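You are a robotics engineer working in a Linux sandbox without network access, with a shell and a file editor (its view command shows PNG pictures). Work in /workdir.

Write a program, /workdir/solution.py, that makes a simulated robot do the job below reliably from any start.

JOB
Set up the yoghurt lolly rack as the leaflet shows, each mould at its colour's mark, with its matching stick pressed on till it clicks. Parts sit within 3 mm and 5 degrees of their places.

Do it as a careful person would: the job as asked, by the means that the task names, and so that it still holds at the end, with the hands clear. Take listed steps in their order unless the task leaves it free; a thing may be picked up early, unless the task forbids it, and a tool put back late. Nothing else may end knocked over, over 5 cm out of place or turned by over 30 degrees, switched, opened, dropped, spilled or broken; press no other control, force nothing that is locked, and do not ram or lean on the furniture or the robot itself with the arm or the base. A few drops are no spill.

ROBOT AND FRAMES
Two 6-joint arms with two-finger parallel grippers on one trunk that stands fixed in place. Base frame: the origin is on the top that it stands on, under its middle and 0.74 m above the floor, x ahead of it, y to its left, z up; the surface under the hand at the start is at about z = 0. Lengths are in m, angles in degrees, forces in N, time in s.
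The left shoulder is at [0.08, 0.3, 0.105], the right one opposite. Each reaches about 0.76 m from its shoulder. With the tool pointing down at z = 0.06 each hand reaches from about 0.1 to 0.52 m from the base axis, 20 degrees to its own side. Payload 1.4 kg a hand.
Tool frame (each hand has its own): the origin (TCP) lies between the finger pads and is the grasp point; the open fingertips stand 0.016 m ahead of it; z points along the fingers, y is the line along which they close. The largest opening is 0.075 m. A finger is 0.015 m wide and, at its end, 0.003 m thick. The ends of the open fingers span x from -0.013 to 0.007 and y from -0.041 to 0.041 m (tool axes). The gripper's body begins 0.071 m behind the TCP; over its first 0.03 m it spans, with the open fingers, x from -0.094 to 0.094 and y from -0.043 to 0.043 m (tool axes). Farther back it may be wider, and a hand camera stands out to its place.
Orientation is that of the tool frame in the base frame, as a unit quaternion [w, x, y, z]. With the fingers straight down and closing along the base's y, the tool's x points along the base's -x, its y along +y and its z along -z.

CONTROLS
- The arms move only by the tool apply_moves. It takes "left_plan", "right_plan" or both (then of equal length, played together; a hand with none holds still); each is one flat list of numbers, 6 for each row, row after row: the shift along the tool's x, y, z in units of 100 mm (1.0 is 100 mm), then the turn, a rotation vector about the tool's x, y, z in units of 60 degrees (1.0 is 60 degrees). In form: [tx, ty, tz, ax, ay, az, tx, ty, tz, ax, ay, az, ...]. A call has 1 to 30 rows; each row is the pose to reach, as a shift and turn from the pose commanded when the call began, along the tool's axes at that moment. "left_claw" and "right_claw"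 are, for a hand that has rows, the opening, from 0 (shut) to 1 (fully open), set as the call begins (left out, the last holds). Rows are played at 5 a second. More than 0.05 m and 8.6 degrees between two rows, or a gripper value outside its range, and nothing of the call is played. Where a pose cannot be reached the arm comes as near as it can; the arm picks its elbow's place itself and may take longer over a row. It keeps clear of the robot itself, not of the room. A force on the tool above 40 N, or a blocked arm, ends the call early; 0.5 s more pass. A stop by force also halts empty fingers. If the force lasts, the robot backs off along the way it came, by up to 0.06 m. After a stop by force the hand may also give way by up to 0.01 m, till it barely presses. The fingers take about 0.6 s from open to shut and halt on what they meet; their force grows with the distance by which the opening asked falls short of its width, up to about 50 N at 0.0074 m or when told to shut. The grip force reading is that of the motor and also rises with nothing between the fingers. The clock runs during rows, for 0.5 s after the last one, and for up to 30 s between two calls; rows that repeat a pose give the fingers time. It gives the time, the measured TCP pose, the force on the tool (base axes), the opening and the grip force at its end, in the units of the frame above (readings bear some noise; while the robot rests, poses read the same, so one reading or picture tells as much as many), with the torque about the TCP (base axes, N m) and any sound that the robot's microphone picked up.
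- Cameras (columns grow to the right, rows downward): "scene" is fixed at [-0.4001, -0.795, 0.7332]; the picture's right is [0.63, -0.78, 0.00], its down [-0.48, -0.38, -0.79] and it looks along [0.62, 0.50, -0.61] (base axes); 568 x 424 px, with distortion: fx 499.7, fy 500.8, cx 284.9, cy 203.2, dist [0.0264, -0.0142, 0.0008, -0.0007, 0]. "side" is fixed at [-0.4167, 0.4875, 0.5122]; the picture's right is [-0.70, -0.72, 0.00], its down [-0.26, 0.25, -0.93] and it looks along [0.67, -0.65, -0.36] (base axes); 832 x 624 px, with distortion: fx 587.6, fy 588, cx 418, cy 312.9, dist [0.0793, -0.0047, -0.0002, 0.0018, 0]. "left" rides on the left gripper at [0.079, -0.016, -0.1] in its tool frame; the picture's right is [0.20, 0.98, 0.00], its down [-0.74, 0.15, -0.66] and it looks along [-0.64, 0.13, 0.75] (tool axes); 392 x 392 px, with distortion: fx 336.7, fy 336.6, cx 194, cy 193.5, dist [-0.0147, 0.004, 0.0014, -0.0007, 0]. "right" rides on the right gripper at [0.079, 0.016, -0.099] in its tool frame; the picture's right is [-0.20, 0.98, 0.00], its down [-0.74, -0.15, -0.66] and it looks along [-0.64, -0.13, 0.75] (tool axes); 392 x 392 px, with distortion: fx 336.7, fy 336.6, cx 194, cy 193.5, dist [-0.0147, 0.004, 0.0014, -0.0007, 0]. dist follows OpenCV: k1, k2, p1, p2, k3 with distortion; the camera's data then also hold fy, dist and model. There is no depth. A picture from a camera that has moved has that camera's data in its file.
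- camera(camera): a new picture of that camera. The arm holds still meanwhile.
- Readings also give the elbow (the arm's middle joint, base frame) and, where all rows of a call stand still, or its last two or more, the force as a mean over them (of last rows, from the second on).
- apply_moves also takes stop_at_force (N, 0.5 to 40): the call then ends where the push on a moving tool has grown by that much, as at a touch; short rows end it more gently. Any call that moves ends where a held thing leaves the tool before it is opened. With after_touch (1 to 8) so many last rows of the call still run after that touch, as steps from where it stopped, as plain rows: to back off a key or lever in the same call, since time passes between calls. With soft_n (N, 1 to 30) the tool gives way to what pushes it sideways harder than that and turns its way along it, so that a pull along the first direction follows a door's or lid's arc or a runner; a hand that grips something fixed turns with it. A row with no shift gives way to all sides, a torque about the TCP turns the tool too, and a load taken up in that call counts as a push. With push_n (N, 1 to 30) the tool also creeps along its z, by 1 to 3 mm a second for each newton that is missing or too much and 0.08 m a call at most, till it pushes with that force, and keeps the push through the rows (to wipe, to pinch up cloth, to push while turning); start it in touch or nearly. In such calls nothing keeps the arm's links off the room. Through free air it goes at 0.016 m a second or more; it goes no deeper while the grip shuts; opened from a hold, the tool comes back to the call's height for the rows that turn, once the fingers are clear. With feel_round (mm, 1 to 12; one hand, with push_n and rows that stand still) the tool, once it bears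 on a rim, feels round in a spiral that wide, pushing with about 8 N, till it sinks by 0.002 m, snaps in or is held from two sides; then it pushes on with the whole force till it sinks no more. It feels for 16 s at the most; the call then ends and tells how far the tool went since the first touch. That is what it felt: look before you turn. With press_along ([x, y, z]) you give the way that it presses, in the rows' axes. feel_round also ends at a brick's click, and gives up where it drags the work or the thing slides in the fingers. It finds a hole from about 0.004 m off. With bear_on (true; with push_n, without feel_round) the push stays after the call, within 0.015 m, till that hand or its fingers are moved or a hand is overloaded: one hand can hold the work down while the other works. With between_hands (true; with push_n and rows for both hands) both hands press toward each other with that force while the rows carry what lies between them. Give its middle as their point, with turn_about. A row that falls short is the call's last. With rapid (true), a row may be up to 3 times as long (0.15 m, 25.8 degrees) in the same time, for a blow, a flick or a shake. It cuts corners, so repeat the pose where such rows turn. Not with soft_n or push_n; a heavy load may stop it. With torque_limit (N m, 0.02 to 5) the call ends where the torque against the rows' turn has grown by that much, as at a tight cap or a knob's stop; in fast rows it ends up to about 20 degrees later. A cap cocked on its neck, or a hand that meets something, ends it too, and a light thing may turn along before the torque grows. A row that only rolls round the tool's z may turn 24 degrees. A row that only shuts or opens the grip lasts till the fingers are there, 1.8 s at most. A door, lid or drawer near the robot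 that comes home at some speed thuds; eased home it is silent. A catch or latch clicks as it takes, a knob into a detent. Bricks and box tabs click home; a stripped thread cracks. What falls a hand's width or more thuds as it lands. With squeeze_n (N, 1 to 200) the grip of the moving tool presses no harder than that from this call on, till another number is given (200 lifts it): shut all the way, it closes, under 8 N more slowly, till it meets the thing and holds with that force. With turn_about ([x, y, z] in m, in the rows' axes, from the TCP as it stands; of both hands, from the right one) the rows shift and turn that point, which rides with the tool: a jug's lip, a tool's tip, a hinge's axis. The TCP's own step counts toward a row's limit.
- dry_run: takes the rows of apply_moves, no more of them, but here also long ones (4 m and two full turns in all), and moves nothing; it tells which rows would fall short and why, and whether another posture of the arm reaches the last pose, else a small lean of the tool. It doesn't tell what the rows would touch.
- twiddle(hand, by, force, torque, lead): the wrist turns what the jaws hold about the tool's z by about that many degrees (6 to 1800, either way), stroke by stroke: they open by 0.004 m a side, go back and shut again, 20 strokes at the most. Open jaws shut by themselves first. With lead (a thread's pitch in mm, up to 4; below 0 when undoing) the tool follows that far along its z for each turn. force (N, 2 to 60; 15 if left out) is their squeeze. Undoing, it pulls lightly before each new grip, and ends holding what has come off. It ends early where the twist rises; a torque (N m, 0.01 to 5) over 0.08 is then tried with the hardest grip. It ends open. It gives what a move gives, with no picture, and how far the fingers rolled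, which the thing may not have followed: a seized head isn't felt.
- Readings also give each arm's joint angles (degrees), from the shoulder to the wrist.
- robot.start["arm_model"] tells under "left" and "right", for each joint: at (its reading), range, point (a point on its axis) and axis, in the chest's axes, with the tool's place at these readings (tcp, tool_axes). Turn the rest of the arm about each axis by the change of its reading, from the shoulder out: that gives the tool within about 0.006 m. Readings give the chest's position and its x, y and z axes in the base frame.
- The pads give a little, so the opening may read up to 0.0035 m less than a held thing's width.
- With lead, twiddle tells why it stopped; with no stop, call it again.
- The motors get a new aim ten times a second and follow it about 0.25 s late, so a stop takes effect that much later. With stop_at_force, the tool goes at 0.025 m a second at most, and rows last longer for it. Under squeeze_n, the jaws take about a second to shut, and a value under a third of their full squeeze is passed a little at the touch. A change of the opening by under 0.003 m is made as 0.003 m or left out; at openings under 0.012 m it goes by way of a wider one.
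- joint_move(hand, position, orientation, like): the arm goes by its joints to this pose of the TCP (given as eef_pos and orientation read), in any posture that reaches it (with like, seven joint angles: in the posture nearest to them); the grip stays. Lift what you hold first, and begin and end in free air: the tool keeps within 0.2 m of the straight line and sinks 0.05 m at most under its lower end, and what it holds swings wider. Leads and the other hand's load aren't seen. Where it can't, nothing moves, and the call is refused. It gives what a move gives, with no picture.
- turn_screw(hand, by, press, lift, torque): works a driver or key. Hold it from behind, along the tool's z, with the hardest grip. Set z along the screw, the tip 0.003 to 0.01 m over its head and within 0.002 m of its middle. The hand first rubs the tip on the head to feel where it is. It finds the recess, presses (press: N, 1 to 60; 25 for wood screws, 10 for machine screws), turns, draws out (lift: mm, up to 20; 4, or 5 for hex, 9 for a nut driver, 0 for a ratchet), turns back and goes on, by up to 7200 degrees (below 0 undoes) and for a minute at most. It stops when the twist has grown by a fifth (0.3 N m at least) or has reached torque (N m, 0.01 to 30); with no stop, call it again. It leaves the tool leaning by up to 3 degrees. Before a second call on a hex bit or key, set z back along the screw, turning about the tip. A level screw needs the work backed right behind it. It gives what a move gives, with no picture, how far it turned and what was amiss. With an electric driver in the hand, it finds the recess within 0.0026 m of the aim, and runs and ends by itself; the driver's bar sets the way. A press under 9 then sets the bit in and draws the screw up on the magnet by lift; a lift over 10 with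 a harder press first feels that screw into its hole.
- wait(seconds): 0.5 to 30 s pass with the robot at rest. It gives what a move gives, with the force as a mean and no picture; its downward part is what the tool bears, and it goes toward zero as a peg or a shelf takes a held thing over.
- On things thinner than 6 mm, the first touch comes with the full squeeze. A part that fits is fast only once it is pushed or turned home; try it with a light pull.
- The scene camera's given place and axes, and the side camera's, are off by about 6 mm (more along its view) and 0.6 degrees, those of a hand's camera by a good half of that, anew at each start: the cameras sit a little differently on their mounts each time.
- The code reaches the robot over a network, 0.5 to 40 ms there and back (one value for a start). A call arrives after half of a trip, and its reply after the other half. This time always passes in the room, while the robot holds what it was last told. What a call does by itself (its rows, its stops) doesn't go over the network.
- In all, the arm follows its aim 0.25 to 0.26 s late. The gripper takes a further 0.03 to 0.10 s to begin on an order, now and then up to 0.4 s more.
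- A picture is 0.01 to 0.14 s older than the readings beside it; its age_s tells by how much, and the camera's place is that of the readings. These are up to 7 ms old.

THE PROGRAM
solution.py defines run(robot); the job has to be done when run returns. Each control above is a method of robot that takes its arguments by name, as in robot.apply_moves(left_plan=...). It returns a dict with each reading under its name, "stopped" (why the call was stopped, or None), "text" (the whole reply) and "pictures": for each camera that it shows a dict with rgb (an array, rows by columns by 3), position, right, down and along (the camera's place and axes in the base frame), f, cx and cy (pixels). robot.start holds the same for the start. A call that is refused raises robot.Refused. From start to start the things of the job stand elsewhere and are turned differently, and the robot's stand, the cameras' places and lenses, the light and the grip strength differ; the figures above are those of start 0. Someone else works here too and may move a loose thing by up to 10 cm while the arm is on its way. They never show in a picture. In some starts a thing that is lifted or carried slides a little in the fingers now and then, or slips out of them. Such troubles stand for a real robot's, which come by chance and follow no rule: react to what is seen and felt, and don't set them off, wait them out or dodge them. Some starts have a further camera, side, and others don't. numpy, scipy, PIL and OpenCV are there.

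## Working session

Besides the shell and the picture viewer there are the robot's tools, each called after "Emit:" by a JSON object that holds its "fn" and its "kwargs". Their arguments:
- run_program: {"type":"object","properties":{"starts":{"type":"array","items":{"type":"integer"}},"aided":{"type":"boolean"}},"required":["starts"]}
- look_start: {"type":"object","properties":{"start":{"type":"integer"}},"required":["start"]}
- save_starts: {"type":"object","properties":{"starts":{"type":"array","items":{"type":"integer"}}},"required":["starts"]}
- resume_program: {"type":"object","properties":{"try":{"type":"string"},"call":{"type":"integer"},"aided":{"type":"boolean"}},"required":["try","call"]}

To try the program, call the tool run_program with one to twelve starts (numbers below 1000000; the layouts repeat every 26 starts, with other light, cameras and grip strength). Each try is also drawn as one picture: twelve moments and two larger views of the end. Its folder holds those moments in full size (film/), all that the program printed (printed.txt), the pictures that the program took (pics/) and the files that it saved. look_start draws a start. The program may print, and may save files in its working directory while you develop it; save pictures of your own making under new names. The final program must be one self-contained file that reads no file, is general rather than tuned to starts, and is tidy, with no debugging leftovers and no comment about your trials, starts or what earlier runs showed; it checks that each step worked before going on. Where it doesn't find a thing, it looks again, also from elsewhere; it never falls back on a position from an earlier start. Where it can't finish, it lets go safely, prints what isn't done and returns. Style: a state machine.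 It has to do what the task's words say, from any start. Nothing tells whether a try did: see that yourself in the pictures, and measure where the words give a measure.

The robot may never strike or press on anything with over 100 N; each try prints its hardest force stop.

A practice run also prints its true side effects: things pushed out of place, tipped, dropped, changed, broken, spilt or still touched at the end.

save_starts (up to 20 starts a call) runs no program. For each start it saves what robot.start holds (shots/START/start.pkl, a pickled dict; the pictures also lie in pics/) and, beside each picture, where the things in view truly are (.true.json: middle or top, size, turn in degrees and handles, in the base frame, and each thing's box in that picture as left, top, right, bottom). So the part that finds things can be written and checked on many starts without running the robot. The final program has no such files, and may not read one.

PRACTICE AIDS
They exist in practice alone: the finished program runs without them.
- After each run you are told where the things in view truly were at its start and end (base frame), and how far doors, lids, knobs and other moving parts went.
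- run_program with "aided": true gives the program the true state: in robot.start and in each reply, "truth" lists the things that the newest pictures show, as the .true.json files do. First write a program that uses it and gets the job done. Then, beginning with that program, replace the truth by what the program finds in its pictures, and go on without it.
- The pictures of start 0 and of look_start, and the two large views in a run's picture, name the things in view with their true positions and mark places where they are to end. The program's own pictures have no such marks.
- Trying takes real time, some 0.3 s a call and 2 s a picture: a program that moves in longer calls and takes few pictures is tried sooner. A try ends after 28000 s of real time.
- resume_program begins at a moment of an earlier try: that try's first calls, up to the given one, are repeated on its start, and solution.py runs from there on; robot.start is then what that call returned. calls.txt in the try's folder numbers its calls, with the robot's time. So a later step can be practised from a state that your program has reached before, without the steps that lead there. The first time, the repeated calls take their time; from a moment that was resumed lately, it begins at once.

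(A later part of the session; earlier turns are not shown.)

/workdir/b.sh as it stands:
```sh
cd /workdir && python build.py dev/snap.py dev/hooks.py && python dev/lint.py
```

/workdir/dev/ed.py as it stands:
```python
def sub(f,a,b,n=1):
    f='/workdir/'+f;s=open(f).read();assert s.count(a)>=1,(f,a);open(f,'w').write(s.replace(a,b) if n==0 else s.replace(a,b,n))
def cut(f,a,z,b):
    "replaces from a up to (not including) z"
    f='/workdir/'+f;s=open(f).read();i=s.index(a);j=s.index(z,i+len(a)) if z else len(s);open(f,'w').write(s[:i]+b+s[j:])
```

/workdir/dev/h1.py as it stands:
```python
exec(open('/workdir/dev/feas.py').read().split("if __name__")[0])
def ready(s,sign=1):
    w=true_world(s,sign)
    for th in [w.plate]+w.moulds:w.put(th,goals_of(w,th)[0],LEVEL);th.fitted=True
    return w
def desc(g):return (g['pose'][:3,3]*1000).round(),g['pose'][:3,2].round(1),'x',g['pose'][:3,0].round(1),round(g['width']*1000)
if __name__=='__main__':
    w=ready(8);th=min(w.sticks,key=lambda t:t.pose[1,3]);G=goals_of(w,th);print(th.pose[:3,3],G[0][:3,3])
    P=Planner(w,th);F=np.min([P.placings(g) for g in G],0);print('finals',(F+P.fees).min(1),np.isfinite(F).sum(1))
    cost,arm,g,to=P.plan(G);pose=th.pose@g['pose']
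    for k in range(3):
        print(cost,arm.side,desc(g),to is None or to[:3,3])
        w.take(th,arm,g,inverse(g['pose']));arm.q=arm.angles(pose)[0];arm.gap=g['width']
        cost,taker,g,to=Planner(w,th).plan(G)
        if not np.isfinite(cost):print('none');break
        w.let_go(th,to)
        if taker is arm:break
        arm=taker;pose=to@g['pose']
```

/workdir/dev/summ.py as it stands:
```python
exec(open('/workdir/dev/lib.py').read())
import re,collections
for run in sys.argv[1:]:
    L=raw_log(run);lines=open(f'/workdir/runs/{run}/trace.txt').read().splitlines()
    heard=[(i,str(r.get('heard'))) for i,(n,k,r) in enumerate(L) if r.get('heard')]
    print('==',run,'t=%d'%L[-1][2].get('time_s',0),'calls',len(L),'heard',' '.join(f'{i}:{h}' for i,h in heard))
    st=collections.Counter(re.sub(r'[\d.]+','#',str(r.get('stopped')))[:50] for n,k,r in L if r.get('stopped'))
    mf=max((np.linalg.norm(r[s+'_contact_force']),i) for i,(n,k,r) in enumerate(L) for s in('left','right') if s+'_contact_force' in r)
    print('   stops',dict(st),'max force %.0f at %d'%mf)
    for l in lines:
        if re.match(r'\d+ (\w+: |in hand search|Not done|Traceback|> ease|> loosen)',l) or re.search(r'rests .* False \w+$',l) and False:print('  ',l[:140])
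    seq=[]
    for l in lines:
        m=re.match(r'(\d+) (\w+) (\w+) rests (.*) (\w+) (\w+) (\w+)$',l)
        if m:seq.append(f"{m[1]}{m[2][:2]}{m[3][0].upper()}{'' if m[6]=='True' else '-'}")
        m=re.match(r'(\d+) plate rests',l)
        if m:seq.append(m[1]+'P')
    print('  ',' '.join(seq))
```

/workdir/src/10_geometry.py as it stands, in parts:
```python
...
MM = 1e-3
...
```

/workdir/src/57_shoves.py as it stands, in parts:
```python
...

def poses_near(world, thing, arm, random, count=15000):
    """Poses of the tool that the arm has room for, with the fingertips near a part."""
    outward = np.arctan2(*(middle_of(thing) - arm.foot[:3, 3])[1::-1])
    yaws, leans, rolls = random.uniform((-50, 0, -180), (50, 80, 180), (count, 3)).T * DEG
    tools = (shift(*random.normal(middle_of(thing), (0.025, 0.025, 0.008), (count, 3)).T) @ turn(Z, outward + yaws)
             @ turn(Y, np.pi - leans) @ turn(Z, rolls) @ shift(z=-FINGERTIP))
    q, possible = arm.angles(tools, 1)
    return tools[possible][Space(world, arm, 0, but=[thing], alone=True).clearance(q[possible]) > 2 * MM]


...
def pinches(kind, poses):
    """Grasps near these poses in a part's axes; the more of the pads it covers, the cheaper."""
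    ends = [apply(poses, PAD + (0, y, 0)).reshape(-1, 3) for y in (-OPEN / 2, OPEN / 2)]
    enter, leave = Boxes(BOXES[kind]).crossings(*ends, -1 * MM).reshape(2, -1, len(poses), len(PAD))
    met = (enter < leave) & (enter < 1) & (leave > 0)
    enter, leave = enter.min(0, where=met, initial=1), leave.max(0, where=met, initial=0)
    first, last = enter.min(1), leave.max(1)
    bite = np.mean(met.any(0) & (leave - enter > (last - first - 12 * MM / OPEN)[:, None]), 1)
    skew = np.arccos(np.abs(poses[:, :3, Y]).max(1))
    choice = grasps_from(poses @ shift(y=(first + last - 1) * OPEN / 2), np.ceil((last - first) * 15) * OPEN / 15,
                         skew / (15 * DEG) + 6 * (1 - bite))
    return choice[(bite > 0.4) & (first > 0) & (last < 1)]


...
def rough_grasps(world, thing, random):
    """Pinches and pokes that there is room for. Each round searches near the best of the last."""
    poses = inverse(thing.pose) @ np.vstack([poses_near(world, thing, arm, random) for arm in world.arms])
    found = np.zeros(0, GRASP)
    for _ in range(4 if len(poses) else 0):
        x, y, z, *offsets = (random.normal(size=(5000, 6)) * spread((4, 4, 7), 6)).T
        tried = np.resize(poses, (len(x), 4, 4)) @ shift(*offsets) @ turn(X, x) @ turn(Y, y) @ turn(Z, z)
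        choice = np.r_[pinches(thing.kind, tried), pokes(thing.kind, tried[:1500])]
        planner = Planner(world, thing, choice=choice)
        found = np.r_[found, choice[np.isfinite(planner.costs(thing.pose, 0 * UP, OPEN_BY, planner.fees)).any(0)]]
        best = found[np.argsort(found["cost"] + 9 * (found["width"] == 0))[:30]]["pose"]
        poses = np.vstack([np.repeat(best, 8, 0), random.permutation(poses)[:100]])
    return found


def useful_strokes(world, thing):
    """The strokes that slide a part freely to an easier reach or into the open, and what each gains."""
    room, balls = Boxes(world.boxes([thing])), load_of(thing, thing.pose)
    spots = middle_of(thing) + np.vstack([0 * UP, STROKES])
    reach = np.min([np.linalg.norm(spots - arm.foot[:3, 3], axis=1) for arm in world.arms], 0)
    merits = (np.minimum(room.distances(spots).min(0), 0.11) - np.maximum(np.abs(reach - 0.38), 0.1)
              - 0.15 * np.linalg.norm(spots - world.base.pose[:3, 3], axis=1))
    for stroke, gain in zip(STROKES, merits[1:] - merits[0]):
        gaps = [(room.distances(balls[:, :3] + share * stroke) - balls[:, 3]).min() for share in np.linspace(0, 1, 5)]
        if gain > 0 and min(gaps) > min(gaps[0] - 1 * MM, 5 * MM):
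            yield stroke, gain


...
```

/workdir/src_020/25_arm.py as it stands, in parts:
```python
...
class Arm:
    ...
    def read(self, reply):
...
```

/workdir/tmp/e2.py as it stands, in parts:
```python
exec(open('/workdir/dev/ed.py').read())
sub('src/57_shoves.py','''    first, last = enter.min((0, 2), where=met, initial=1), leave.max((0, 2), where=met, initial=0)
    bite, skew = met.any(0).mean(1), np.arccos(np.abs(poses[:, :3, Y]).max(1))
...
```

```bash
cd /workdir && python - <<'E'
exec(open('/workdir/dev/ed.py').read())
f='src/57_shoves.py'
sub(f,'(bite > 0.4)','(bite > 0.55)')
sub(f,'min(gaps[0] - 1 * MM, 5 * MM)','min(gaps[0] - 1 * MM, 10 * MM)')
sub(f,'count=15000','count=20000')
sub(f,'range(4 if len(poses) else 0)','range(5 if len(poses) else 0)')
E
sh b.sh | tail -5; timeout 560 python dev/sh2.py 2>&1 | tail -14
```

```text
unused local balls in useful_strokes
unused local blockers in look_at
unused globals ['SLOT', 'UPRIGHT', '_', '_JOB', 'os']
unused members []
unknown self attrs []
6.1 r0.666 d[-54. -45.] lean45 w15 skew43 bite0.58 tip[ 3.  0. 34.] close[ 0.1  0.7 -0.7] (3s 93MB)
6.9 r0.666 d[-19. -16.] lean42 w0 skew50 bite1.06 tip[-12.  16. -19.] close[ 0.4  0.6 -0.6] (2s 93MB)
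5.7 r0.693 d[  4. -25.] lean50 w0 skew21 bite0.74 tip[13. 12. 17.] close[-0.9  0.2  0.3] (3s 93MB)
5.7 r0.693 d[-70.   0.] lean44 w15 skew41 bite0.58 tip[ 3.  0. 30.] close[-0.8  0.6 -0.1] (4s 93MB)
4.3 r0.698 d[-66. -24.] lean51 w15 skew33 bite0.75 tip[16.  9.  0.] close[-0.5  0.2  0.8] (4s 93MB)
3.0 r0.708 d[-22.  12.] lean55 w20 skew40 bite0.92 tip[-3. -2. 29.] close[-0.6  0.8  0.2] (6s 94MB)
2.3 r0.722 d[-22.  12.] lean54 w15 skew35 bite1.00 tip[-4. -3. 28.] close[ 0.6 -0.8 -0.1] (5s 94MB)
14 120 2.4 r0.628 d[ 0. 70.] lean52 w0 skew50 bite1.05 tip[-32.   8.  -7.] close[-0.4  0.6  0.6] (3s 94MB)
14 300 3.0 r0.648 d[-23. -39.] lean33 w0 skew47 bite1.02 tip[-28.   7.  -9.] close[-0.7 -0.5  0.5] (3s 94MB)
3 0 0.5 r0.711 d[-45. -54.] lean63 w15 skew30 bite1.00 tip[ 1. -2. 32.] close[0.5 0.9 0.2] (6s 102MB)
3 60 2.1 r0.717 d[-61. -35.] lean49 w15 skew32 bite0.58 tip[-19.   8.  -1.] close[0.  0.5 0.9] (5s 107MB)
3 120 6.2 r0.714 d[  4. -25.] lean62 w0 skew43 bite0.98 tip[36. 13.  4.] close[-0.3  0.7  0.6] (2s 107MB)
3 180 0.1 r0.707 d[-66. -24.] lean60 w15 skew16 bite0.75 tip[18.  7. -1.] close[-0.2  0.2  1. ] (5s 110MB)
```

Emit:
{"fn": "run_program", "kwargs": {"starts": [89,37,32,33,34,35,36,38,39,41,42,44], "aided": true}}

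```text
start 89: the program ran to its end; ended at 1121 s after 721 calls; force stops 0; side effects: none; picture: runs/022_start89/film.png
truly, at the start (base frame, m): rack base middle [0.264, -0.268, 0.033], turned 119.0 degrees; slotted plate middle [0.442, -0.134, 0.018], turned -38.0 degrees; lolly mould middle [0.006, 0.139, 0.043], turned -24.0 degrees; lolly mould middle [0.113, 0.138, 0.043], turned -165.0 degrees; lolly mould middle [0.104, -0.07, 0.043], turned -136.0 degrees; lolly mould middle [0.174, -0.021, 0.043], turned 110.0 degrees; lolly mould middle [0.276, 0.155, 0.043], turned 40.0 degrees; lolly stick middle [0.576, -0.378, 0.055], turned -45.0 degrees; lolly stick middle [0.507, -0.456, 0.053], turned -60.0 degrees; lolly stick middle [0.698, -0.508, 0.018], turned -59.0 degrees; lolly stick middle [0.494, -0.594, 0.018], turned -141.0 degrees; lolly stick middle [0.756, -0.24, 0.018], turned -127.0 degrees; plate rest middle [0.442, -0.134, 0.007], turned -38.0 degrees; stick block middle [0.608, -0.41, 0.028], turned -45.0 degrees; leaflet middle [0.566, 0.018, 0.133], turned -48.0 degrees
truly, at the end (base frame, m): rack base middle [0.264, -0.268, 0.033], turned 119.0 degrees; slotted plate middle [0.263, -0.268, 0.054], turned -61.0 degrees; lolly mould middle [0.201, -0.155, 0.049], turned -61.0 degrees; lolly mould middle [0.233, -0.212, 0.049], turned 119.0 degrees; lolly mould middle [0.264, -0.267, 0.049], turned 119.0 degrees; lolly mould middle [0.295, -0.324, 0.049], turned -61.0 degrees; lolly mould middle [0.326, -0.379, 0.049], turned -61.0 degrees; lolly stick middle [0.201, -0.155, 0.084], turned -61.0 degrees; lolly stick middle [0.233, -0.212, 0.085], turned -61.0 degrees; lolly stick middle [0.264, -0.267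, 0.084], turned -62.0 degrees; lolly stick middle [0.294, -0.323, 0.084], turned 120.0 degrees; lolly stick middle [0.326, -0.38, 0.085], turned 119.0 degrees; plate rest middle [0.442, -0.134, 0.007], turned -38.0 degrees; stick block middle [0.607, -0.409, 0.028], turned -45.0 degrees
fitted 11 calls 722 wall 1650 cpu 172

start 37: the program ran to its end; ended at 702 s after 501 calls; force stops 0; side effects: none; picture: runs/022_start37/film.png
truly, at the start (base frame, m): rack base middle [0.264, -0.268, 0.033], turned 119.0 degrees; slotted plate middle [0.442, -0.134, 0.018], turned -38.0 degrees; lolly mould middle [0.006, 0.139, 0.043], turned -24.0 degrees; lolly mould middle [0.113, 0.138, 0.043], turned -165.0 degrees; lolly mould middle [0.104, -0.07, 0.043], turned -136.0 degrees; lolly mould middle [0.174, -0.021, 0.043], turned 110.0 degrees; lolly mould middle [0.276, 0.155, 0.043], turned 40.0 degrees; lolly stick middle [0.576, -0.378, 0.055], turned -45.0 degrees; lolly stick middle [0.507, -0.456, 0.053], turned -60.0 degrees; lolly stick middle [0.698, -0.508, 0.018], turned -59.0 degrees; lolly stick middle [0.494, -0.594, 0.018], turned -141.0 degrees; lolly stick middle [0.756, -0.24, 0.018], turned -127.0 degrees; plate rest middle [0.442, -0.134, 0.007], turned -38.0 degrees; stick block middle [0.608, -0.41, 0.028], turned -45.0 degrees; leaflet middle [0.566, 0.018, 0.133], turned -48.0 degrees
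truly, at the end (base frame, m): rack base middle [0.264, -0.268, 0.033], turned 119.0 degrees; slotted plate middle [0.264, -0.267, 0.054], turned -61.0 degrees; lolly mould middle [0.201, -0.155, 0.049], turned -61.0 degrees; lolly mould middle [0.233, -0.211, 0.049], turned 119.0 degrees; lolly mould middle [0.264, -0.267, 0.049], turned 119.0 degrees; lolly mould middle [0.294, -0.323, 0.049], turned -61.0 degrees; lolly mould middle [0.326, -0.379, 0.049], turned -60.0 degrees; lolly stick middle [0.201, -0.154, 0.084], turned -60.0 degrees; lolly stick middle [0.233, -0.211, 0.084], turned -61.0 degrees; lolly stick middle [0.698, -0.508, 0.018], turned -59.0 degrees; lolly stick middle [0.294, -0.323, 0.084], turned 119.0 degrees; lolly stick middle [0.325, -0.378, 0.085], turned 120.0 degrees; plate rest middle [0.442, -0.135, 0.007], turned -38.0 degrees; stick block middle [0.608, -0.41, 0.028], turned -45.0 degrees
fitted 10 calls 502 wall 1098 cpu 109

start 32: the program ran to its end; ended at 750 s after 524 calls; force stops 0; side effects: none; picture: runs/022_start32/film.png
truly, at the start (base frame, m): rack base middle [0.201, -0.101, 0.033], turned -96.0 degrees; slotted plate middle [0.348, -0.064, 0.018], turned -96.0 degrees; lolly mould middle [0.217, 0.363, 0.043], turned 26.0 degrees; lolly mould middle [0.322, 0.384, 0.043], turned -10.0 degrees; lolly mould middle [0.185, 0.162, 0.043], turned -4.0 degrees; lolly mould middle [0.351, 0.171, 0.043], turned -136.0 degrees; lolly mould middle [0.269, 0.278, 0.043], turned -19.0 degrees; lolly stick middle [0.389, -0.33, 0.055], turned -87.0 degrees; lolly stick middle [0.259, -0.381, 0.021], turned -24.0 degrees; lolly stick middle [0.393, -0.42, 0.055], turned -87.0 degrees; lolly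 stick middle [0.309, -0.564, 0.018], turned 62.0 degrees; lolly stick middle [0.492, -0.375, 0.054], turned -46.0 degrees; stick block middle [0.391, -0.375, 0.028], turned -87.0 degrees; leaflet middle [0.581, -0.011, 0.133], turned -91.0 degrees; plate rest middle [0.348, -0.064, 0.007], turned -96.0 degrees
truly, at the end (base frame, m): rack base middle [0.201, -0.101, 0.033], turned -96.0 degrees; slotted plate middle [0.202, -0.101, 0.054], turned -96.0 degrees; lolly mould middle [0.215, 0.027, 0.049], turned 84.0 degrees; lolly mould middle [0.208, -0.037, 0.049], turned -96.0 degrees; lolly mould middle [0.202, -0.101, 0.049], turned -96.0 degrees; lolly mould middle [0.195, -0.164, 0.049], turned 86.0 degrees; lolly mould middle [0.189, -0.229, 0.049], turned 84.0 degrees; lolly stick middle [0.215, 0.027, 0.084], turned 85.0 degrees; lolly stick middle [0.208, -0.038, 0.085], turned 84.0 degrees; lolly stick middle [0.202, -0.1, 0.084], turned 85.0 degrees; lolly stick middle [0.195, -0.164, 0.085], turned 88.0 degrees; lolly stick middle [0.189, -0.229, 0.084], turned -96.0 degrees; stick block middle [0.391, -0.375, 0.028], turned -87.0 degrees; plate rest middle [0.348, -0.064, 0.007], turned -96.0 degrees
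fitted 11 calls 525 wall 1165 cpu 85

start 33: the program ran to its end; ended at 289 s after 72 calls; force stops 0; side effects: none; picture: runs/022_start33/film.png
truly, at the start (base frame, m): rack base middle [0.238, -0.196, 0.033], turned -84.0 degrees; slotted plate middle [0.372, -0.219, 0.018], turned -86.0 degrees; lolly mould middle [0.12, 0.165, 0.043], turned -15.0 degrees; lolly mould middle [0.285, 0.239, 0.043], turned 58.0 degrees; lolly mould middle [0.114, 0.019, 0.043], turned -76.0 degrees; lolly mould middle [0.419, 0.071, 0.043], turned -28.0 degrees; lolly stick middle [0.366, -0.511, 0.055], turned -92.0 degrees; lolly stick middle [0.258, -0.477, 0.018], turned -56.0 degrees; lolly stick middle [0.279, -0.681, 0.018], turned 122.0 degrees; lolly stick middle [0.083, -0.47, 0.018], turned -119.0 degrees; lolly stick middle [0.491, -0.546, 0.021], turned -30.0 degrees; plate rest middle [0.372, -0.219, 0.007], turned -86.0 degrees; leaflet middle [0.583, -0.222, 0.133], turned -90.0 degrees; stick block middle [0.364, -0.556, 0.028], turned -92.0 degrees
truly, at the end (base frame, m): rack base middle [0.238, -0.196, 0.033], turned -84.0 degrees; slotted plate middle [0.372, -0.219, 0.018], turned -86.0 degrees; lolly mould middle [0.12, 0.165, 0.043], turned -15.0 degrees; lolly mould middle [0.285, 0.239, 0.043], turned 58.0 degrees; lolly mould middle [0.114, 0.019, 0.043], turned -76.0 degrees; lolly mould middle [0.316, 0.066, 0.043], turned 122.0 degrees; lolly mould middle [0.419, 0.071, 0.043], turned -28.0 degrees; lolly stick middle [0.366, -0.511, 0.055], turned -92.0 degrees; lolly stick middle [0.258, -0.477, 0.018], turned -56.0 degrees; lolly stick middle [0.279, -0.681, 0.018], turned 122.0 degrees; lolly stick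 middle [0.083, -0.47, 0.018], turned -119.0 degrees; lolly stick middle [0.491, -0.546, 0.021], turned -30.0 degrees; stick block middle [0.364, -0.556, 0.028], turned -92.0 degrees; plate rest middle [0.372, -0.219, 0.007], turned -86.0 degrees; leaflet middle [0.583, -0.222, 0.133], turned -90.0 degrees
fitted 0 calls 73 wall 473 cpu 149

start 34: the program ran to its end; ended at 1101 s after 768 calls; force stops 0; side effects: none; picture: runs/022_start34/film.png
truly, at the start (base frame, m): rack base middle [0.216, -0.191, 0.033], turned -88.0 degrees; slotted plate middle [0.341, -0.158, 0.018], turned -92.0 degrees; lolly mould middle [0.274, 0.272, 0.043], turned -65.0 degrees; lolly mould middle [0.325, 0.076, 0.043], turned 39.0 degrees; lolly mould middle [0.142, 0.067, 0.043], turned -151.0 degrees; lolly mould middle [0.214, 0.075, 0.043], turned 106.0 degrees; lolly mould middle [0.445, 0.141, 0.043], turned -57.0 degrees; lolly stick middle [0.363, -0.487, 0.055], turned -96.0 degrees; lolly stick middle [0.116, -0.406, 0.021], turned 101.0 degrees; lolly stick middle [0.128, -0.68, 0.018], turned -176.0 degrees; lolly stick middle [-0.02, -0.412, 0.018], turned 48.0 degrees; lolly stick middle [0.445, -0.461, 0.054], turned 163.0 degrees; leaflet middle [0.507, -0.193, 0.133], turned -87.0 degrees; plate rest middle [0.341, -0.158, 0.007], turned -92.0 degrees; stick block middle [0.358, -0.532, 0.028], turned -96.0 degrees
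truly, at the end (base frame, m): rack base middle [0.216, -0.191, 0.033], turned -88.0 degrees; slotted plate middle [0.216, -0.19, 0.054], turned -88.0 degrees; lolly mould middle [0.213, -0.062, 0.049], turned -88.0 degrees; lolly mould middle [0.214, -0.126, 0.049], turned 92.0 degrees; lolly mould middle [0.217, -0.19, 0.049], turned 92.0 degrees; lolly mould middle [0.219, -0.255, 0.049], turned 92.0 degrees; lolly mould middle [0.22, -0.319, 0.049], turned -89.0 degrees; lolly stick middle [0.213, -0.062, 0.084], turned 91.0 degrees; lolly stick middle [0.213, -0.126, 0.084], turned -89.0 degrees; lolly stick middle [0.217, -0.189, 0.085], turned -88.0 degrees; lolly stick middle [0.219, -0.255, 0.084], turned 92.0 degrees; lolly stick middle [0.22, -0.319, 0.084], turned 91.0 degrees; stick block middle [0.358, -0.532, 0.028], turned -96.0 degrees; plate rest middle [0.34, -0.166, 0.007], turned -89.0 degrees; leaflet middle [0.507, -0.193, 0.133], turned -87.0 degrees
fitted 11 calls 769 wall 1663 cpu 145

start 35: the program ran to its end; ended at 808 s after 581 calls; force stops 0; side effects: none; picture: runs/022_start35/film.png
truly, at the start (base frame, m): rack base middle [0.286, 0.231, 0.033], turned -90.0 degrees; slotted plate middle [0.395, 0.25, 0.018], turned -90.0 degrees; lolly mould middle [0.052, 0.587, 0.043], turned -170.0 degrees; lolly mould middle [0.276, 0.652, 0.043], turned 133.0 degrees; lolly mould middle [0.111, 0.478, 0.043], turned 158.0 degrees; lolly mould middle [0.202, 0.485, 0.043], turned -70.0 degrees; lolly mould middle [0.36, 0.537, 0.043], turned -107.0 degrees; lolly stick middle [0.278, 0.021, 0.023], turned -58.0 degrees; lolly stick middle [0.059, 0.125, 0.018], turned 121.0 degrees; lolly stick middle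 [0.331, -0.143, 0.055], turned -82.0 degrees; lolly stick middle [0.158, -0.148, 0.018], turned -25.0 degrees; lolly stick middle [0.375, -0.007, 0.054], turned 137.0 degrees; plate rest middle [0.395, 0.25, 0.007], turned -90.0 degrees; leaflet middle [0.565, 0.269, 0.133], turned -94.0 degrees; stick block middle [0.325, -0.098, 0.028], turned -82.0 degrees
truly, at the end (base frame, m): rack base middle [0.286, 0.231, 0.033], turned -90.0 degrees; slotted plate middle [0.286, 0.231, 0.054], turned -90.0 degrees; lolly mould middle [0.286, 0.359, 0.049], turned 90.0 degrees; lolly mould middle [0.287, 0.295, 0.049], turned 90.0 degrees; lolly mould middle [0.286, 0.23, 0.049], turned 90.0 degrees; lolly mould middle [0.287, 0.166, 0.049], turned 90.0 degrees; lolly mould middle [0.286, 0.103, 0.049], turned 90.0 degrees; lolly stick middle [0.286, 0.358, 0.084], turned -91.0 degrees; lolly stick middle [0.287, 0.294, 0.084], turned 90.0 degrees; lolly stick middle [0.286, 0.23, 0.084], turned -90.0 degrees; lolly stick middle [0.287, 0.166, 0.085], turned 89.0 degrees; lolly stick middle [0.286, 0.103, 0.084], turned 91.0 degrees; plate rest middle [0.395, 0.25, 0.007], turned -90.0 degrees; leaflet middle [0.565, 0.269, 0.133], turned -94.0 degrees; stick block middle [0.325, -0.098, 0.028], turned -82.0 degrees
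fitted 11 calls 582 wall 1277 cpu 91

start 36: the program ran to its end; ended at 1043 s after 664 calls; force stops 0; side effects: none; picture: runs/022_start36/film.png
truly, at the start (base frame, m): rack base middle [0.196, -0.186, 0.033], turned -90.0 degrees; slotted plate middle [0.329, -0.052, 0.018], turned -89.0 degrees; lolly mould middle [0.157, 0.173, 0.012], turned 51.0 degrees; lolly mould middle [0.47, 0.177, 0.043], turned 178.0 degrees; lolly mould middle [0.101, 0.006, 0.043], turned -110.0 degrees; lolly mould middle [0.159, 0.083, 0.043], turned 41.0 degrees; lolly mould middle [0.42, 0.037, 0.043], turned 121.0 degrees; lolly stick middle [0.328, -0.343, 0.014], turned -47.0 degrees; lolly stick middle [0.22, -0.425, 0.055], turned -90.0 degrees; lolly stick middle [0.338, -0.655, 0.021], turned 175.0 degrees; lolly stick middle [0.107, -0.473, 0.018], turned 48.0 degrees; lolly stick middle [0.453, -0.402, 0.018], turned 97.0 degrees; stick block middle [0.29, -0.47, 0.028], turned -90.0 degrees; leaflet middle [0.571, -0.137, 0.133], turned -94.0 degrees; plate rest middle [0.329, -0.052, 0.007], turned -89.0 degrees
truly, at the end (base frame, m): rack base middle [0.196, -0.186, 0.033], turned -90.0 degrees; slotted plate middle [0.196, -0.186, 0.054], turned -90.0 degrees; lolly mould middle [0.196, -0.058, 0.049], turned -90.0 degrees; lolly mould middle [0.197, -0.122, 0.049], turned 90.0 degrees; lolly mould middle [0.196, -0.186, 0.049], turned -90.0 degrees; lolly mould middle [0.196, -0.25, 0.049], turned 90.0 degrees; lolly mould middle [0.195, -0.314, 0.049], turned -90.0 degrees; lolly stick middle [0.196, -0.059, 0.084], turned 90.0 degrees; lolly stick middle [0.197, -0.121, 0.084], turned 90.0 degrees; lolly stick middle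 [0.196, -0.185, 0.084], turned -89.0 degrees; lolly stick middle [0.196, -0.251, 0.084], turned 90.0 degrees; lolly stick middle [0.497, -0.454, 0.021], turned 95.0 degrees; stick block middle [0.29, -0.47, 0.028], turned -90.0 degrees; plate rest middle [0.329, -0.052, 0.007], turned -89.0 degrees; leaflet middle [0.571, -0.137, 0.133], turned -94.0 degrees
fitted 10 calls 665 wall 1620 cpu 153

start 38: the program ran to its end; ended at 696 s after 501 calls; force stops 0; side effects: none; picture: runs/022_start38/film.png
truly, at the start (base frame, m): rack base middle [0.22, -0.217, 0.033], turned 98.0 degrees; slotted plate middle [0.365, -0.193, 0.018], turned -96.0 degrees; lolly mould middle [0.135, 0.153, 0.043], turned -8.0 degrees; lolly mould middle [0.367, 0.112, 0.043], turned -96.0 degrees; lolly mould middle [0.167, 0.028, 0.043], turned -20.0 degrees; lolly mould middle [0.236, 0.089, 0.043], turned -94.0 degrees; lolly mould middle [0.368, 0.037, 0.043], turned 92.0 degrees; lolly stick middle [0.343, -0.544, 0.055], turned -80.0 degrees; lolly stick middle [0.104, -0.491, 0.018], turned 27.0 degrees; lolly stick middle [0.335, -0.675, 0.054], turned 56.0 degrees; lolly stick middle [0.05, -0.617, 0.018], turned -104.0 degrees; lolly stick middle [0.508, -0.582, 0.014], turned -79.0 degrees; leaflet middle [0.555, -0.27, 0.133], turned -91.0 degrees; plate rest middle [0.365, -0.193, 0.007], turned -96.0 degrees; stick block middle [0.351, -0.589, 0.028], turned -80.0 degrees
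truly, at the end (base frame, m): rack base middle [0.22, -0.217, 0.033], turned 98.0 degrees; slotted plate middle [0.22, -0.217, 0.054], turned -82.0 degrees; lolly mould middle [0.201, -0.09, 0.049], turned -81.0 degrees; lolly mould middle [0.211, -0.153, 0.049], turned -82.0 degrees; lolly mould middle [0.22, -0.218, 0.049], turned -82.0 degrees; lolly mould middle [0.229, -0.28, 0.049], turned -82.0 degrees; lolly mould middle [0.239, -0.344, 0.049], turned -82.0 degrees; lolly stick middle [0.201, -0.089, 0.084], turned 99.0 degrees; lolly stick middle [0.211, -0.153, 0.084], turned 98.0 degrees; lolly stick middle [0.22, -0.217, 0.084], turned 98.0 degrees; lolly stick middle [0.229, -0.28, 0.084], turned -82.0 degrees; lolly stick middle [0.239, -0.344, 0.084], turned -82.0 degrees; stick block middle [0.351, -0.589, 0.028], turned -80.0 degrees; plate rest middle [0.365, -0.193, 0.007], turned -96.0 degrees; leaflet middle [0.555, -0.27, 0.133], turned -91.0 degrees
fitted 11 calls 502 wall 1133 cpu 83

start 39: the program ran to its end; ended at 1066 s after 742 calls; force stops 0; side effects: none; picture: runs/022_start39/film.png
truly, at the start (base frame, m): rack base middle [0.381, -0.207, 0.033], turned -46.0 degrees; slotted plate middle [0.49, -0.131, 0.018], turned -45.0 degrees; lolly mould middle [0.017, -0.172, 0.043], turned 0.0 degrees; lolly mould middle [0.114, 0.163, 0.043], turned -51.0 degrees; lolly mould middle [0.108, -0.067, 0.043], turned 6.0 degrees; lolly mould middle [0.212, -0.02, 0.043], turned -168.0 degrees; lolly mould middle [0.257, 0.025, 0.043], turned -66.0 degrees; lolly stick middle [0.576, -0.378, 0.055], turned -45.0 degrees; lolly stick middle [0.351, -0.424, 0.018], turned -116.0 degrees; lolly stick middle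 [0.667, -0.465, 0.054], turned -157.0 degrees; lolly stick middle [0.578, -0.542, 0.018], turned -103.0 degrees; lolly stick middle [0.722, -0.272, 0.018], turned -136.0 degrees; leaflet middle [0.564, 0.029, 0.133], turned -43.0 degrees; stick block middle [0.608, -0.41, 0.028], turned -45.0 degrees
truly, at the end (base frame, m): rack base middle [0.381, -0.207, 0.033], turned -46.0 degrees; slotted plate middle [0.382, -0.207, 0.054], turned -46.0 degrees; lolly mould middle [0.292, -0.115, 0.049], turned 134.0 degrees; lolly mould middle [0.337, -0.162, 0.049], turned 134.0 degrees; lolly mould middle [0.381, -0.207, 0.049], turned -46.0 degrees; lolly mould middle [0.426, -0.253, 0.049], turned 134.0 degrees; lolly mould middle [0.471, -0.298, 0.049], turned 134.0 degrees; lolly stick middle [0.292, -0.115, 0.084], turned -45.0 degrees; lolly stick middle [0.337, -0.162, 0.084], turned 134.0 degrees; lolly stick middle [0.381, -0.208, 0.084], turned -46.0 degrees; lolly stick middle [0.426, -0.253, 0.084], turned 134.0 degrees; lolly stick middle [0.471, -0.299, 0.084], turned 134.0 degrees; plate rest middle [0.49, -0.131, 0.007], turned -45.0 degrees; stick block middle [0.608, -0.41, 0.028], turned -45.0 degrees; leaflet middle [0.564, 0.029, 0.133], turned -43.0 degrees
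fitted 11 calls 743 wall 1617 cpu 166

start 41: the program ran to its end; ended at 730 s after 530 calls; force stops 0; side effects: none; picture: runs/022_start41/film.png
truly, at the start (base frame, m): rack base middle [0.165, -0.051, 0.033], turned -89.0 degrees; slotted plate middle [0.363, -0.04, 0.018], turned -86.0 degrees; lolly mould middle [0.231, 0.258, 0.043], turned -19.0 degrees; lolly mould middle [0.312, 0.294, 0.043], turned 33.0 degrees; lolly mould middle [0.259, 0.107, 0.043], turned -158.0 degrees; lolly mould middle [0.334, 0.218, 0.043], turned -67.0 degrees; lolly mould middle [0.493, 0.269, 0.043], turned 97.0 degrees; lolly stick middle [0.291, -0.319, 0.055], turned -91.0 degrees; lolly stick middle [0.221, -0.318, 0.055], turned -91.0 degrees; lolly stick middle [0.157, -0.513, 0.018], turned -163.0 degrees; lolly stick middle [0.219, -0.408, 0.055], turned -91.0 degrees; lolly stick middle [0.512, -0.361, 0.018], turned -133.0 degrees; stick block middle [0.29, -0.364, 0.028], turned -91.0 degrees; leaflet middle [0.56, -0.063, 0.133], turned -87.0 degrees; plate rest middle [0.363, -0.04, 0.007], turned -86.0 degrees
truly, at the end (base frame, m): rack base middle [0.165, -0.051, 0.033], turned -89.0 degrees; slotted plate middle [0.164, -0.05, 0.054], turned -89.0 degrees; lolly mould middle [0.163, 0.078, 0.049], turned -89.0 degrees; lolly mould middle [0.164, 0.014, 0.049], turned -88.0 degrees; lolly mould middle [0.165, -0.051, 0.049], turned 91.0 degrees; lolly mould middle [0.165, -0.114, 0.049], turned -89.0 degrees; lolly mould middle [0.167, -0.179, 0.049], turned 91.0 degrees; lolly stick middle [0.163, 0.079, 0.085], turned 91.0 degrees; lolly stick middle [0.164, 0.014, 0.084], turned 91.0 degrees; lolly stick middle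 [0.165, -0.052, 0.084], turned 91.0 degrees; lolly stick middle [0.165, -0.113, 0.084], turned 91.0 degrees; lolly stick middle [0.167, -0.18, 0.084], turned -89.0 degrees; stick block middle [0.29, -0.364, 0.028], turned -91.0 degrees; plate rest middle [0.363, -0.04, 0.007], turned -86.0 degrees
fitted 11 calls 531 wall 1144 cpu 78

start 42: the program ran to its end; ended at 729 s after 532 calls; force stops 0; side effects: none; picture: runs/022_start42/film.png
truly, at the start (base frame, m): rack base middle [0.22, 0.3, 0.033], turned -90.0 degrees; slotted plate middle [0.332, 0.305, 0.018], turned -90.0 degrees; lolly mould middle [0.133, 0.618, 0.043], turned -14.0 degrees; lolly mould middle [0.427, 0.545, 0.043], turned 85.0 degrees; lolly mould middle [-0.029, 0.508, 0.043], turned -50.0 degrees; lolly mould middle [0.276, 0.559, 0.043], turned 147.0 degrees; lolly mould middle [0.342, 0.648, 0.043], turned -34.0 degrees; lolly stick middle [0.204, 0.045, 0.055], turned -102.0 degrees; lolly stick middle [0.095, 0.033, 0.053], turned 98.0 degrees; lolly stick middle [0.31, -0.177, 0.018], turned -140.0 degrees; lolly stick middle [0.147, -0.187, 0.018], turned 171.0 degrees; lolly stick middle [0.392, -0.042, 0.021], turned -107.0 degrees; leaflet middle [0.5, 0.206, 0.133], turned -91.0 degrees; plate rest middle [0.332, 0.305, 0.007], turned -90.0 degrees; stick block middle [0.194, 0.001, 0.028], turned -102.0 degrees
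truly, at the end (base frame, m): rack base middle [0.22, 0.3, 0.033], turned -90.0 degrees; slotted plate middle [0.221, 0.299, 0.054], turned -90.0 degrees; lolly mould middle [0.221, 0.427, 0.049], turned 90.0 degrees; lolly mould middle [0.221, 0.363, 0.049], turned 90.0 degrees; lolly mould middle [0.22, 0.3, 0.049], turned -90.0 degrees; lolly mould middle [0.22, 0.236, 0.049], turned 90.0 degrees; lolly mould middle [0.221, 0.171, 0.049], turned -90.0 degrees; lolly stick middle [0.221, 0.428, 0.084], turned -90.0 degrees; lolly stick middle [0.221, 0.363, 0.084], turned -90.0 degrees; lolly stick middle [0.22, 0.299, 0.084], turned -90.0 degrees; lolly stick middle [0.22, 0.235, 0.084], turned 90.0 degrees; lolly stick middle [0.221, 0.171, 0.084], turned 90.0 degrees; plate rest middle [0.332, 0.305, 0.007], turned -90.0 degrees; leaflet middle [0.5, 0.206, 0.133], turned -91.0 degrees; stick block middle [0.194, 0.001, 0.028], turned -102.0 degrees
fitted 11 calls 533 wall 1172 cpu 109

start 44: the program ran to its end; ended at 661 s after 511 calls; force stops 0; side effects: none; picture: runs/022_start44/film.png
truly, at the start (base frame, m): rack base middle [0.229, 0.153, 0.033], turned -99.0 degrees; slotted plate middle [0.372, 0.165, 0.018], turned -87.0 degrees; lolly mould middle [0.148, 0.501, 0.043], turned 137.0 degrees; lolly mould middle [0.294, 0.601, 0.043], turned -57.0 degrees; lolly mould middle [0.145, 0.382, 0.043], turned 175.0 degrees; lolly mould middle [0.291, 0.441, 0.043], turned 123.0 degrees; lolly mould middle [0.44, 0.49, 0.043], turned 11.0 degrees; lolly stick middle [0.272, -0.106, 0.055], turned -87.0 degrees; lolly stick middle [0.203, -0.11, 0.055], turned -87.0 degrees; lolly stick middle [0.405, -0.297, 0.018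], turned 62.0 degrees; lolly stick middle [0.144, -0.211, 0.014], turned 12.0 degrees; lolly stick middle [0.517, -0.11, 0.018], turned 10.0 degrees; plate rest middle [0.372, 0.165, 0.007], turned -87.0 degrees; leaflet middle [0.57, 0.17, 0.133], turned -88.0 degrees; stick block middle [0.275, -0.151, 0.028], turned -87.0 degrees
truly, at the end (base frame, m): rack base middle [0.229, 0.153, 0.033], turned -99.0 degrees; slotted plate middle [0.229, 0.152, 0.054], turned -99.0 degrees; lolly mould middle [0.248, 0.278, 0.049], turned 81.0 degrees; lolly mould middle [0.239, 0.215, 0.049], turned -99.0 degrees; lolly mould middle [0.23, 0.152, 0.049], turned 81.0 degrees; lolly mould middle [0.219, 0.089, 0.049], turned 81.0 degrees; lolly mould middle [0.209, 0.026, 0.049], turned -99.0 degrees; lolly stick middle [0.248, 0.279, 0.084], turned -99.0 degrees; lolly stick middle [0.239, 0.215, 0.084], turned -99.0 degrees; lolly stick middle [0.229, 0.152, 0.084], turned -99.0 degrees; lolly stick middle [0.219, 0.089, 0.085], turned -99.0 degrees; lolly stick middle [0.209, 0.026, 0.084], turned 81.0 degrees; stick block middle [0.275, -0.151, 0.028], turned -87.0 degrees; plate rest middle [0.372, 0.165, 0.007], turned -87.0 degrees; leaflet middle [0.57, 0.17, 0.133], turned -88.0 degrees
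fitted 11 calls 512 wall 1031 cpu 69
```

```bash
cd /workdir && mkdir -p src_022 && cp src/* src_022/ && python dev/summ.py 022_start33 022_start36 022_start37 022_start34 022_start39 022_start89 | cut -c1-200; cat runs/022_start33/trace.txt | head -30; grep -h "goal clearance" runs/022_*/trace.txt | head -20
```

```text
== 022_start33 t=289 calls 73 heard 
   stops {} max force 2 at 56
   72 Not done: plate, pink mould, orange mould, yellow mould, brown mould, blue mould, pink stick, orange stick, yellow stick, brown stick, bl
   
== 022_start36 t=1043 calls 665 heard 406:snap 500:snap 598:snap 638:snap
   stops {'stopped in row # (right hand): the force on the to': 2} max force 21 at 475
   243 > ease yellow mould r None
   491 > loosen yellow stick r 791.5
   588 > loosen brown stick r 924.1
   604 locate: no way to move the blue stick
   660 locate: no way to move the blue stick
   660 locate: no way to move the blue stick
   660 locate: no way to move the blue stick
   664 Not done: blue stick
   109P 179piM 214orM 259yeM 293brM 325blM- 358blM 412piS 481yeS- 506yeS 578brS- 604brS 644orS
== 022_start37 t=702 calls 502 heard 278:snap 347:snap 385:snap 490:snap
   stops {'stopped in row # (right hand): the force on the to': 2} max force 10 at 385
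   241 locate: no way to move the yellow stick
   284 locate: no way to move the blue stick
   391 locate: no way to move the yellow stick
   437 in hand search blue stick True
   496 locate: no way to move the yellow stick
   496 locate: no way to move the yellow stick
   501 Not done: yellow stick
   63P 103piM 136orM 168yeM 205brM 241blM 284brS 316piS- 353piS 391orS 456blS- 496blS
== 022_start34 t=1100 calls 769 heard 465:snap 558:snap 627:snap 663:snap 696:thud 753:snap
   stops {'stopped in row # (right hand): the force on the to': 8, 'stopped in row # (left hand): the force on the too': 5, 'stopped in row # (right hand): the held thing left': 1, 'stopped in row # (
   111 > ease pink mould l None
   120 > ease pink mould l None
   131 > ease pink mould l None
   142 > ease pink mould l None
   186 > ease orange mould r None
   267 > ease brown mould r None
   278 > ease brown mould r None
   280 in hand search brown mould False
   289 > ease brown mould r None
   300 > ease brown mould r None
   311 > ease brown mould r None
   456 > loosen orange stick r 610.9
   516 carry: the right arm was stopped: stopped in row 5 (right hand): the held thing left the tool; the commanded pose is now the measured on
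   696 take: the left arm was stopped: stopped in row 9 (left hand): the held thing left the tool; the commanded pose is now the measured one
   82P 155piM 202orM 237yeM 316brM 347blM- 380blM 447orS- 471orS 504yeS- 564yeS 633brS 669piS 759blS
== 022_start39 t=1066 calls 743 heard 366:snap 436:snap 486:snap 592:snap 697:snap
   stops {'stopped in row # (right hand): the force on the to': 2} max force 34 at 567
   191 lower: the brown mould did not go in
   205 lower: the brown mould did not go in
   240 in hand search brown mould True
   447 reach: the blue stick is not where it was
   454 locate: no way to move the blue stick
   506 in hand search yellow stick True
   582 > loosen yellow stick r 810.5
   64P 99piM 134orM 169yeM 229brM- 264brM 301blM 334orS- 372orS 401brS- 442brS 492piS 573yeS- 598yeS 663blS- 703blS
== 022_start89 t=1120 calls 722 heard 328:snap 390:snap 425:snap 607:snap 709:snap
   stops {'stopped in row # (right hand): the force on the to': 5} max force 10 at 607
   52 > ease plate r None
   192 lower: the brown mould did not go in
   204 lower: the brown mould has turned in the hand
   271 in hand search blue mould True
   293 locate: no way to move the yellow stick
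   334 locate: no way to move the blue stick
   447 locate: no way to move the yellow stick
   465 locate: no way to move the blue stick
   509 shove: the hand met something on its way to the yellow stick
   68P 100piM 137orM 173yeM 225brM- 259brM 293blM 334brS 362piS- 396piS 431orS 613yeS 715blS
0 > survey None None 0.0
14 found leaflet [ 0.487 -0.223  0.   ] up 1.00 None
14 found block [ 0.384 -0.563 -0.   ] up 1.00 None
14 found pink stick [ 0.387 -0.519  0.061] up 1.00 None
14 found orange stick [ 0.271 -0.49   0.017] up 0.02 None
14 found yellow mould [ 0.127  0.007 -0.   ] up 1.00 None
14 found yellow stick [ 0.307 -0.686  0.017] up -0.03 None
14 found brown mould [0.329 0.057 0.   ] up 1.00 None
14 found blue mould [ 0.422  0.076 -0.   ] up 1.00 None
17 found pink mould [ 0.119  0.161 -0.   ] up 1.00 None
17 found orange mould [ 0.281  0.243 -0.   ] up 1.00 None
22 found blue stick [ 0.516 -0.542  0.017] up -0.39 None
70 found brown stick [ 0.102 -0.47   0.018] up 0.01 None
70 > finish None None None
72 Not done: plate, pink mould, orange mould, yellow mould, brown mould, blue mould, pink stick, orange stick, yellow stick, brown stick, blue stick
```

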